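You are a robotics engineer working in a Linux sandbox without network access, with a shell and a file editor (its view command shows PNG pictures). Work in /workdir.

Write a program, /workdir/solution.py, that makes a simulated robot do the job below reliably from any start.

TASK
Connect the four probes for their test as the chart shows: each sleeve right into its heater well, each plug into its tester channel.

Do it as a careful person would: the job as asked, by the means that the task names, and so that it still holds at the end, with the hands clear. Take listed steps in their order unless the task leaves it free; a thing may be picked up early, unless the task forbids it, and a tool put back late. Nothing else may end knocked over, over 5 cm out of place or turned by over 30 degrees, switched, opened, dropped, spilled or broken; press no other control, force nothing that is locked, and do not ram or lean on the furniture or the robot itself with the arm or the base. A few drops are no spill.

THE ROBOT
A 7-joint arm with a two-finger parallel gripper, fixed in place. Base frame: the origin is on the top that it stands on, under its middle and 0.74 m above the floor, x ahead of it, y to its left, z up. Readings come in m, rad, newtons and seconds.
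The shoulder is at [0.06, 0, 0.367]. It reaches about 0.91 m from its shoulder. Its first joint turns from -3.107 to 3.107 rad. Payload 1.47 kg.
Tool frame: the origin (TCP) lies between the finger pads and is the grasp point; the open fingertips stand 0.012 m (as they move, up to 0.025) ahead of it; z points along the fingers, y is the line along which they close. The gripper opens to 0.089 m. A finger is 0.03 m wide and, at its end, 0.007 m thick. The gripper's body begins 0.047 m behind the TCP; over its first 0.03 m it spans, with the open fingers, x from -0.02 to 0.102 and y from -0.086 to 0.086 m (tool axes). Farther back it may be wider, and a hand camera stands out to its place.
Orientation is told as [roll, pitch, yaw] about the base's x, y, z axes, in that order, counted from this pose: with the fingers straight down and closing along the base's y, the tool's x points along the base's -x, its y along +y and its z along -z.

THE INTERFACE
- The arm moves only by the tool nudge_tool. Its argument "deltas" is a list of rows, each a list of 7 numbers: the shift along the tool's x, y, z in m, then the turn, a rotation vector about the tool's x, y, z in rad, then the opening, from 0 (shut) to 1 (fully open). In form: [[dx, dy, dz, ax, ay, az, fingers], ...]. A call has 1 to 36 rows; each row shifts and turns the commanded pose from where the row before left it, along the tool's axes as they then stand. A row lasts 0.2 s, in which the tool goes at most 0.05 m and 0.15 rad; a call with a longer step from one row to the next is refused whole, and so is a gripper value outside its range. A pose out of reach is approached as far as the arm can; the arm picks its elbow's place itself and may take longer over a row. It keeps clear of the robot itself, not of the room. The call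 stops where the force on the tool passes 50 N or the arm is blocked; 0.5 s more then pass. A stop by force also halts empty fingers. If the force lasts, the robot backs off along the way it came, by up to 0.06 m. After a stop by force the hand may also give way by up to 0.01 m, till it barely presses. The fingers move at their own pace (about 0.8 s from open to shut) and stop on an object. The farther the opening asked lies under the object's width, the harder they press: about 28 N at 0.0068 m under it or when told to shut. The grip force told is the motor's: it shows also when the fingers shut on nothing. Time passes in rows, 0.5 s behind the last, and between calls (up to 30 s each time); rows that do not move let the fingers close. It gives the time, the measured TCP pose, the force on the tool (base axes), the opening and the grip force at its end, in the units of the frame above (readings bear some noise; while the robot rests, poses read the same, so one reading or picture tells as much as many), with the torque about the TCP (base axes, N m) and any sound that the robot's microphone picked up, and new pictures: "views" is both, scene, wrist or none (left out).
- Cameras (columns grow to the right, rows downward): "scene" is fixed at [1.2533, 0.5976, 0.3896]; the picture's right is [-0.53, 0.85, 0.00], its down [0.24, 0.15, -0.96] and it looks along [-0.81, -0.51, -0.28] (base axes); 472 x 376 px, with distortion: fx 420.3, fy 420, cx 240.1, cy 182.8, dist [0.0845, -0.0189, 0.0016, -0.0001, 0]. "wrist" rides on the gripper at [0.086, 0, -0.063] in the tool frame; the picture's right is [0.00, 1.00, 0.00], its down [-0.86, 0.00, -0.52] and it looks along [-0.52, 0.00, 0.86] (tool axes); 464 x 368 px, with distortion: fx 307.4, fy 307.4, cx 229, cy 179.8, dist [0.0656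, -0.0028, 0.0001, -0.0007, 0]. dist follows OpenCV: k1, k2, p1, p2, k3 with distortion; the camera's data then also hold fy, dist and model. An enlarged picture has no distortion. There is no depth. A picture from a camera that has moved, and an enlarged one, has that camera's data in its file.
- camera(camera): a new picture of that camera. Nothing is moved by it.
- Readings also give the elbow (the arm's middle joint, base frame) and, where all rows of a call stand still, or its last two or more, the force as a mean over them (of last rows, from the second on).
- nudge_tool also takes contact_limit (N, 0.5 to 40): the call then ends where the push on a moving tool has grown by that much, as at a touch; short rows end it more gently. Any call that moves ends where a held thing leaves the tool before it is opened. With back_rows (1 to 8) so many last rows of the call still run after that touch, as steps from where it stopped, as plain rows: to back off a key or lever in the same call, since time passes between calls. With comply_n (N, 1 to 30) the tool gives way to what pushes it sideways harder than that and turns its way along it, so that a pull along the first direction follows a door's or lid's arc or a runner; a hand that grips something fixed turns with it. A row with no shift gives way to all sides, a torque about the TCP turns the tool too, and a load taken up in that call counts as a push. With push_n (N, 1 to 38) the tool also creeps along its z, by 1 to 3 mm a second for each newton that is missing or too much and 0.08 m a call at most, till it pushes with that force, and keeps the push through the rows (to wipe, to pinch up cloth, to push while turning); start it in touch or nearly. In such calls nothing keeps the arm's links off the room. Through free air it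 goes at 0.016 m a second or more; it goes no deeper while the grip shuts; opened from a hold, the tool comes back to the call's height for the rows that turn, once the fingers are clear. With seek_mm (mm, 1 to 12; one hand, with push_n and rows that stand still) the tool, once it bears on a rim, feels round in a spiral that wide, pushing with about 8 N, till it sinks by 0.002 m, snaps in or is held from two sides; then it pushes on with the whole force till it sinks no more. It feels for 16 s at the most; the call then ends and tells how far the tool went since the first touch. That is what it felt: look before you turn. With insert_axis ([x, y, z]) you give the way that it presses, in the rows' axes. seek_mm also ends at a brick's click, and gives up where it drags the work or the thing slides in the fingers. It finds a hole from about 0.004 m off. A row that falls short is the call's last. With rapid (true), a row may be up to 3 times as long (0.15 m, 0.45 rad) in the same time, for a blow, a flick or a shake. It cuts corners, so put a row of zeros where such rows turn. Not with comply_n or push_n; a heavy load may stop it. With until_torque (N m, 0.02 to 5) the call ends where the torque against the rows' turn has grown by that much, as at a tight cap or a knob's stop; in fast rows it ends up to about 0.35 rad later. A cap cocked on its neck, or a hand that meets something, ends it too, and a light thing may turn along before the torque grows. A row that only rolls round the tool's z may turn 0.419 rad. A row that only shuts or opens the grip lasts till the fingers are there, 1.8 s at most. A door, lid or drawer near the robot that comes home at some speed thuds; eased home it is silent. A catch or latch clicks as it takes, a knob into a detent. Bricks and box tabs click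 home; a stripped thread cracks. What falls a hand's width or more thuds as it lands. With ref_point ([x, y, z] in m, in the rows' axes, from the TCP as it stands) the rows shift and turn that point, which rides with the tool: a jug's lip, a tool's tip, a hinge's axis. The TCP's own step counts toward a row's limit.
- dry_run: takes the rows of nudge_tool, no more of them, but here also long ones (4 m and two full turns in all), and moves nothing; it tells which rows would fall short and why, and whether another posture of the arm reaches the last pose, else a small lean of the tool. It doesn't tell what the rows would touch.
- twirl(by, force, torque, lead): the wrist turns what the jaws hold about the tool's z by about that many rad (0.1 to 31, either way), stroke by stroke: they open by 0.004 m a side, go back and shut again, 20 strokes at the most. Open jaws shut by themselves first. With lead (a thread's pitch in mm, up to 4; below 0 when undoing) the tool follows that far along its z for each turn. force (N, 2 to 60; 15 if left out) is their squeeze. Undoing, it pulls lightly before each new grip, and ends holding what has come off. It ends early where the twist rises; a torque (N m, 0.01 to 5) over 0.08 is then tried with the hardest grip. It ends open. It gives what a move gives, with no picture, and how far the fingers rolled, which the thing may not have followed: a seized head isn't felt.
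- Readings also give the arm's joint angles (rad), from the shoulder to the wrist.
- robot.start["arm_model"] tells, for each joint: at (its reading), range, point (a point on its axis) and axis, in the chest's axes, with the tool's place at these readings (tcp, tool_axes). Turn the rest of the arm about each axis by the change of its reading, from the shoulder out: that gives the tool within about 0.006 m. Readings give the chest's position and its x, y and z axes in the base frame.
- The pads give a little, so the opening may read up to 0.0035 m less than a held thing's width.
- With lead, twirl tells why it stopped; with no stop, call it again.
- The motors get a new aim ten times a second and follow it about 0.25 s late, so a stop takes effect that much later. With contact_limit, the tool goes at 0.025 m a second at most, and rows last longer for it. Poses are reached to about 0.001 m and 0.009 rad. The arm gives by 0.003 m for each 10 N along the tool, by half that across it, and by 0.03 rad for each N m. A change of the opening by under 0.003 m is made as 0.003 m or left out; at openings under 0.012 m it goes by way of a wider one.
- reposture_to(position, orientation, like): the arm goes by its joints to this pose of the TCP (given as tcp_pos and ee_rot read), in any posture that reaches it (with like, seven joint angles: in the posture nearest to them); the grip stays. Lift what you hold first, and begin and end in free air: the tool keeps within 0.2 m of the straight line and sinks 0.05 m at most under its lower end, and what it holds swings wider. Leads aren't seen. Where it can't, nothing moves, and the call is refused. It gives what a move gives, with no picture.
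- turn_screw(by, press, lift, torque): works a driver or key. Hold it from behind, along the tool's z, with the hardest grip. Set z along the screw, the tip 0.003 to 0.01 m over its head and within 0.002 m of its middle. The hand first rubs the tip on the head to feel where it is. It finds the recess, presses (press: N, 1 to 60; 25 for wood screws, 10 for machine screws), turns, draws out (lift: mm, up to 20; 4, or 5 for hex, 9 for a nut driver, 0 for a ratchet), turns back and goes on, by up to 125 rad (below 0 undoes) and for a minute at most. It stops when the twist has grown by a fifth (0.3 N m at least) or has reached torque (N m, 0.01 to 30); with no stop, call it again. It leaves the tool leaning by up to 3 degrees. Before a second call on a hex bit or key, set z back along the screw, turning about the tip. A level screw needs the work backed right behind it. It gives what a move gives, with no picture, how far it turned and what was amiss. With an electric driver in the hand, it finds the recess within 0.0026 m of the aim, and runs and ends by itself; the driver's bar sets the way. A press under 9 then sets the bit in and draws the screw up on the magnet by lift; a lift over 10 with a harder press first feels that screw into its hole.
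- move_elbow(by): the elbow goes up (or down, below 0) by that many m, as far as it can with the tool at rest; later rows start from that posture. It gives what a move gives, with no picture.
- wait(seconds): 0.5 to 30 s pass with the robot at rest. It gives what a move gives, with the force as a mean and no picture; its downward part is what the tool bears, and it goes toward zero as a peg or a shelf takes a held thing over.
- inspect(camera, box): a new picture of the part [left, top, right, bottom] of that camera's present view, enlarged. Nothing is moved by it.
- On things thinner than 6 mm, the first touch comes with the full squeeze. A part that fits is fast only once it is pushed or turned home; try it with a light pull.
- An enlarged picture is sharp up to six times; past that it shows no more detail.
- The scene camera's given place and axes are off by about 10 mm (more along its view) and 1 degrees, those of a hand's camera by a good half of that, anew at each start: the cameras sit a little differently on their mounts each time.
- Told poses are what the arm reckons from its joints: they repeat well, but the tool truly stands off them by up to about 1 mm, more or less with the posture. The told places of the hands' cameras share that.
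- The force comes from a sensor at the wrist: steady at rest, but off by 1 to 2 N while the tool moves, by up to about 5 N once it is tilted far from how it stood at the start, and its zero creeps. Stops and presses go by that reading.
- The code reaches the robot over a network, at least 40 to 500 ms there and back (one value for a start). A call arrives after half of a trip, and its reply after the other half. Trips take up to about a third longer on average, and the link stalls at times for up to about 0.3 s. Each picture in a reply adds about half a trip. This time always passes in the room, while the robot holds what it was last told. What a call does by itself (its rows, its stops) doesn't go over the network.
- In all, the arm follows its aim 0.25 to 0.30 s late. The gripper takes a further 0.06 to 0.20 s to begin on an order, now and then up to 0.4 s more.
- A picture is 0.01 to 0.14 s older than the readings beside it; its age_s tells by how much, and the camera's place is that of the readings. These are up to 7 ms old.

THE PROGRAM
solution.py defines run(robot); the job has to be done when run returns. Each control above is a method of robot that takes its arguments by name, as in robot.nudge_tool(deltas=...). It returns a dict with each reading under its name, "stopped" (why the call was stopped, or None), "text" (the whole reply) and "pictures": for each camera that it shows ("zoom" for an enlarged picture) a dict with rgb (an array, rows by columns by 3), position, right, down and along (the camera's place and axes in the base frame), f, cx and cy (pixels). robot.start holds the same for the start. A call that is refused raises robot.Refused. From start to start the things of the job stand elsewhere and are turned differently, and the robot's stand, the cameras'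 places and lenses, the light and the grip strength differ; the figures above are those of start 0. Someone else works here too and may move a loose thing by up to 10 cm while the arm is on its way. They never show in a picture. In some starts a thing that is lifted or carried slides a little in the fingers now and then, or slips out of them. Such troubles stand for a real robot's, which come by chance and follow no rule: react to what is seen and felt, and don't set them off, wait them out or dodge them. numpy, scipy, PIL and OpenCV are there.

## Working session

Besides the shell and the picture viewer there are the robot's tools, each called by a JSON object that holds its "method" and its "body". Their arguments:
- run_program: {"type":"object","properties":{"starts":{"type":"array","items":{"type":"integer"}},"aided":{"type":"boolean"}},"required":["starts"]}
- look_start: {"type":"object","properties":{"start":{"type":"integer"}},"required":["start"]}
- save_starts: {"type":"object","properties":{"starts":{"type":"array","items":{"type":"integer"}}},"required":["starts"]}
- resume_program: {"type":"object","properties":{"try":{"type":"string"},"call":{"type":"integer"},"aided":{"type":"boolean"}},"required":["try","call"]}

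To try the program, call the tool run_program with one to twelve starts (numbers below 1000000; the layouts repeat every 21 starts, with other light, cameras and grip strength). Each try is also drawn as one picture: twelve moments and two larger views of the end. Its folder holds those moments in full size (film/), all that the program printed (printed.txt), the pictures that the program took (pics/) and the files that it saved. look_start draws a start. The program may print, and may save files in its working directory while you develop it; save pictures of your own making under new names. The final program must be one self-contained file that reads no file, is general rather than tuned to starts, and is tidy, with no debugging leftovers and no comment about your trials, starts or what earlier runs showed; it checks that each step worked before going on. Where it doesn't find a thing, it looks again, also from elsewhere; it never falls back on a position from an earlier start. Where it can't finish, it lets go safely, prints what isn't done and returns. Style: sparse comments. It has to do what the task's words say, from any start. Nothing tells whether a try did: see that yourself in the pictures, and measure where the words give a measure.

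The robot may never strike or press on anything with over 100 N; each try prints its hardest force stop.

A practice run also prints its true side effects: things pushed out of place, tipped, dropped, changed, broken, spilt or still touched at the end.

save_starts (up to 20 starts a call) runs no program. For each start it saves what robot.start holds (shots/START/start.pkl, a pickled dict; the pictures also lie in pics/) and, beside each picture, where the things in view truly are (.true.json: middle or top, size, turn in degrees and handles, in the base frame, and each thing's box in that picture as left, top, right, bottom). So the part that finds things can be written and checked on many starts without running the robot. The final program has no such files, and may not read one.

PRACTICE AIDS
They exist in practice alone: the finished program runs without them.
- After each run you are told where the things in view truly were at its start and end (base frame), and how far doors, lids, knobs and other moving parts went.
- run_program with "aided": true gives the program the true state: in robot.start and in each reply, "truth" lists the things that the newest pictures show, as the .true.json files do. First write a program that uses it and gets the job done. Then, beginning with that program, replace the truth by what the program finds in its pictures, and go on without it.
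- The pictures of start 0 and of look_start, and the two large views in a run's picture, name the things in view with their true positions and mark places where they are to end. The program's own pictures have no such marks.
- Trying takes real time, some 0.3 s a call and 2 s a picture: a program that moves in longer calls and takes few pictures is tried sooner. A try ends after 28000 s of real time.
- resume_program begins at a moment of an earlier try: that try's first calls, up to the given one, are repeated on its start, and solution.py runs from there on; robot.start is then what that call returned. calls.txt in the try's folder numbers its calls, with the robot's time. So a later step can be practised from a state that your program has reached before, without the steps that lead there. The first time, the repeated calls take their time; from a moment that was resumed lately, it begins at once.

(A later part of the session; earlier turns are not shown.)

View /tmp/m.png

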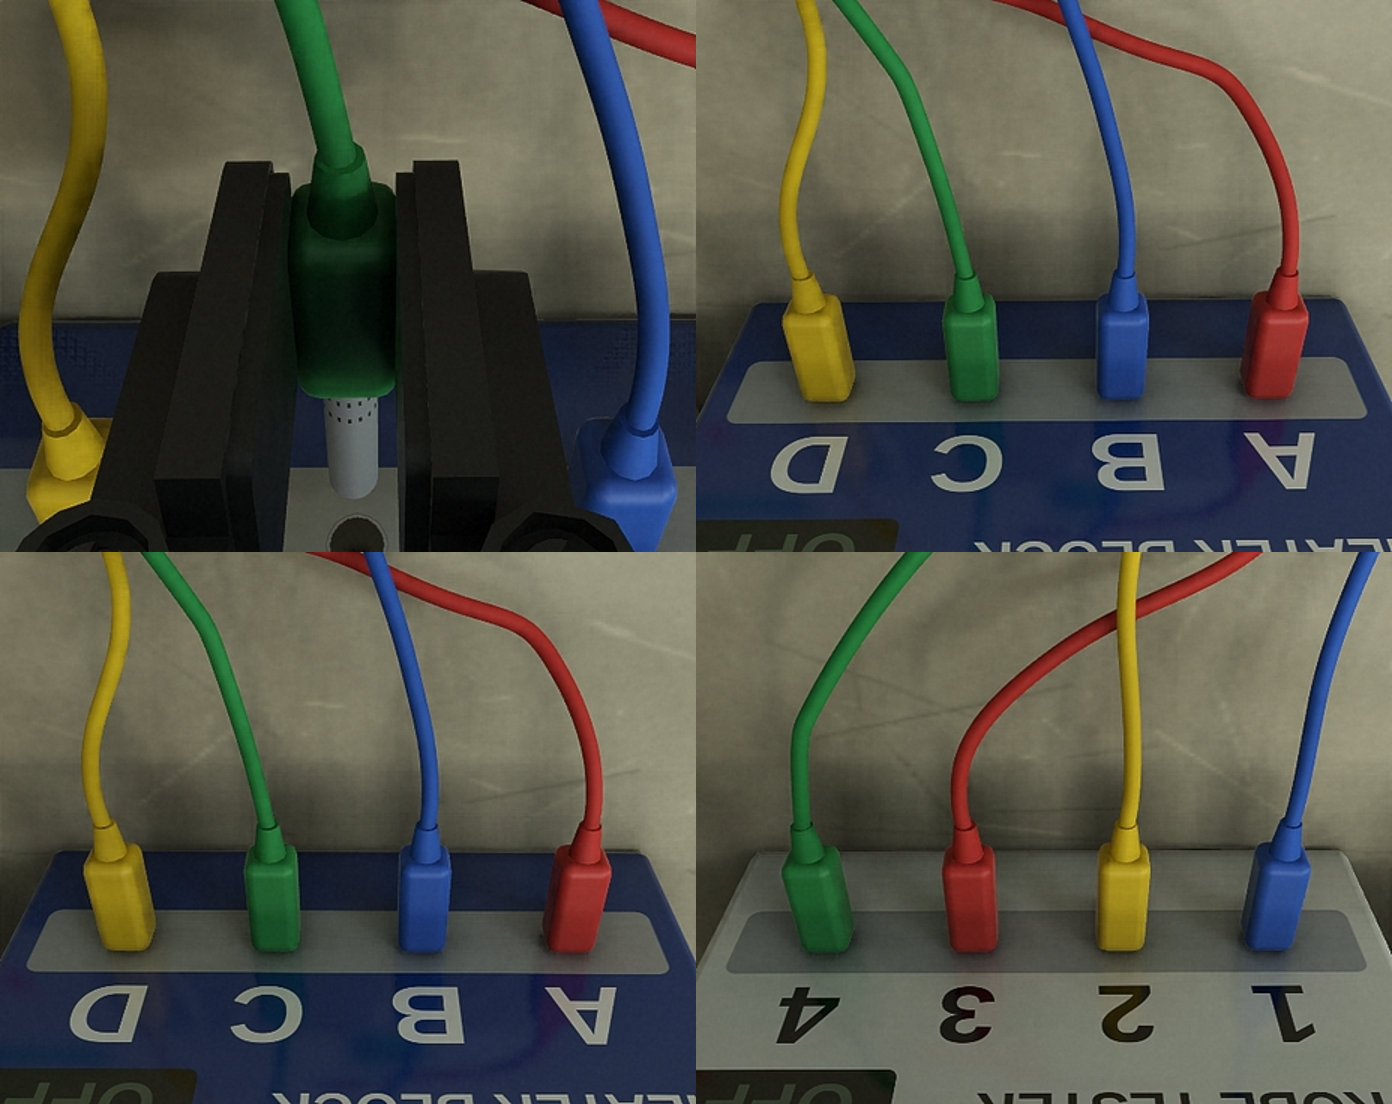

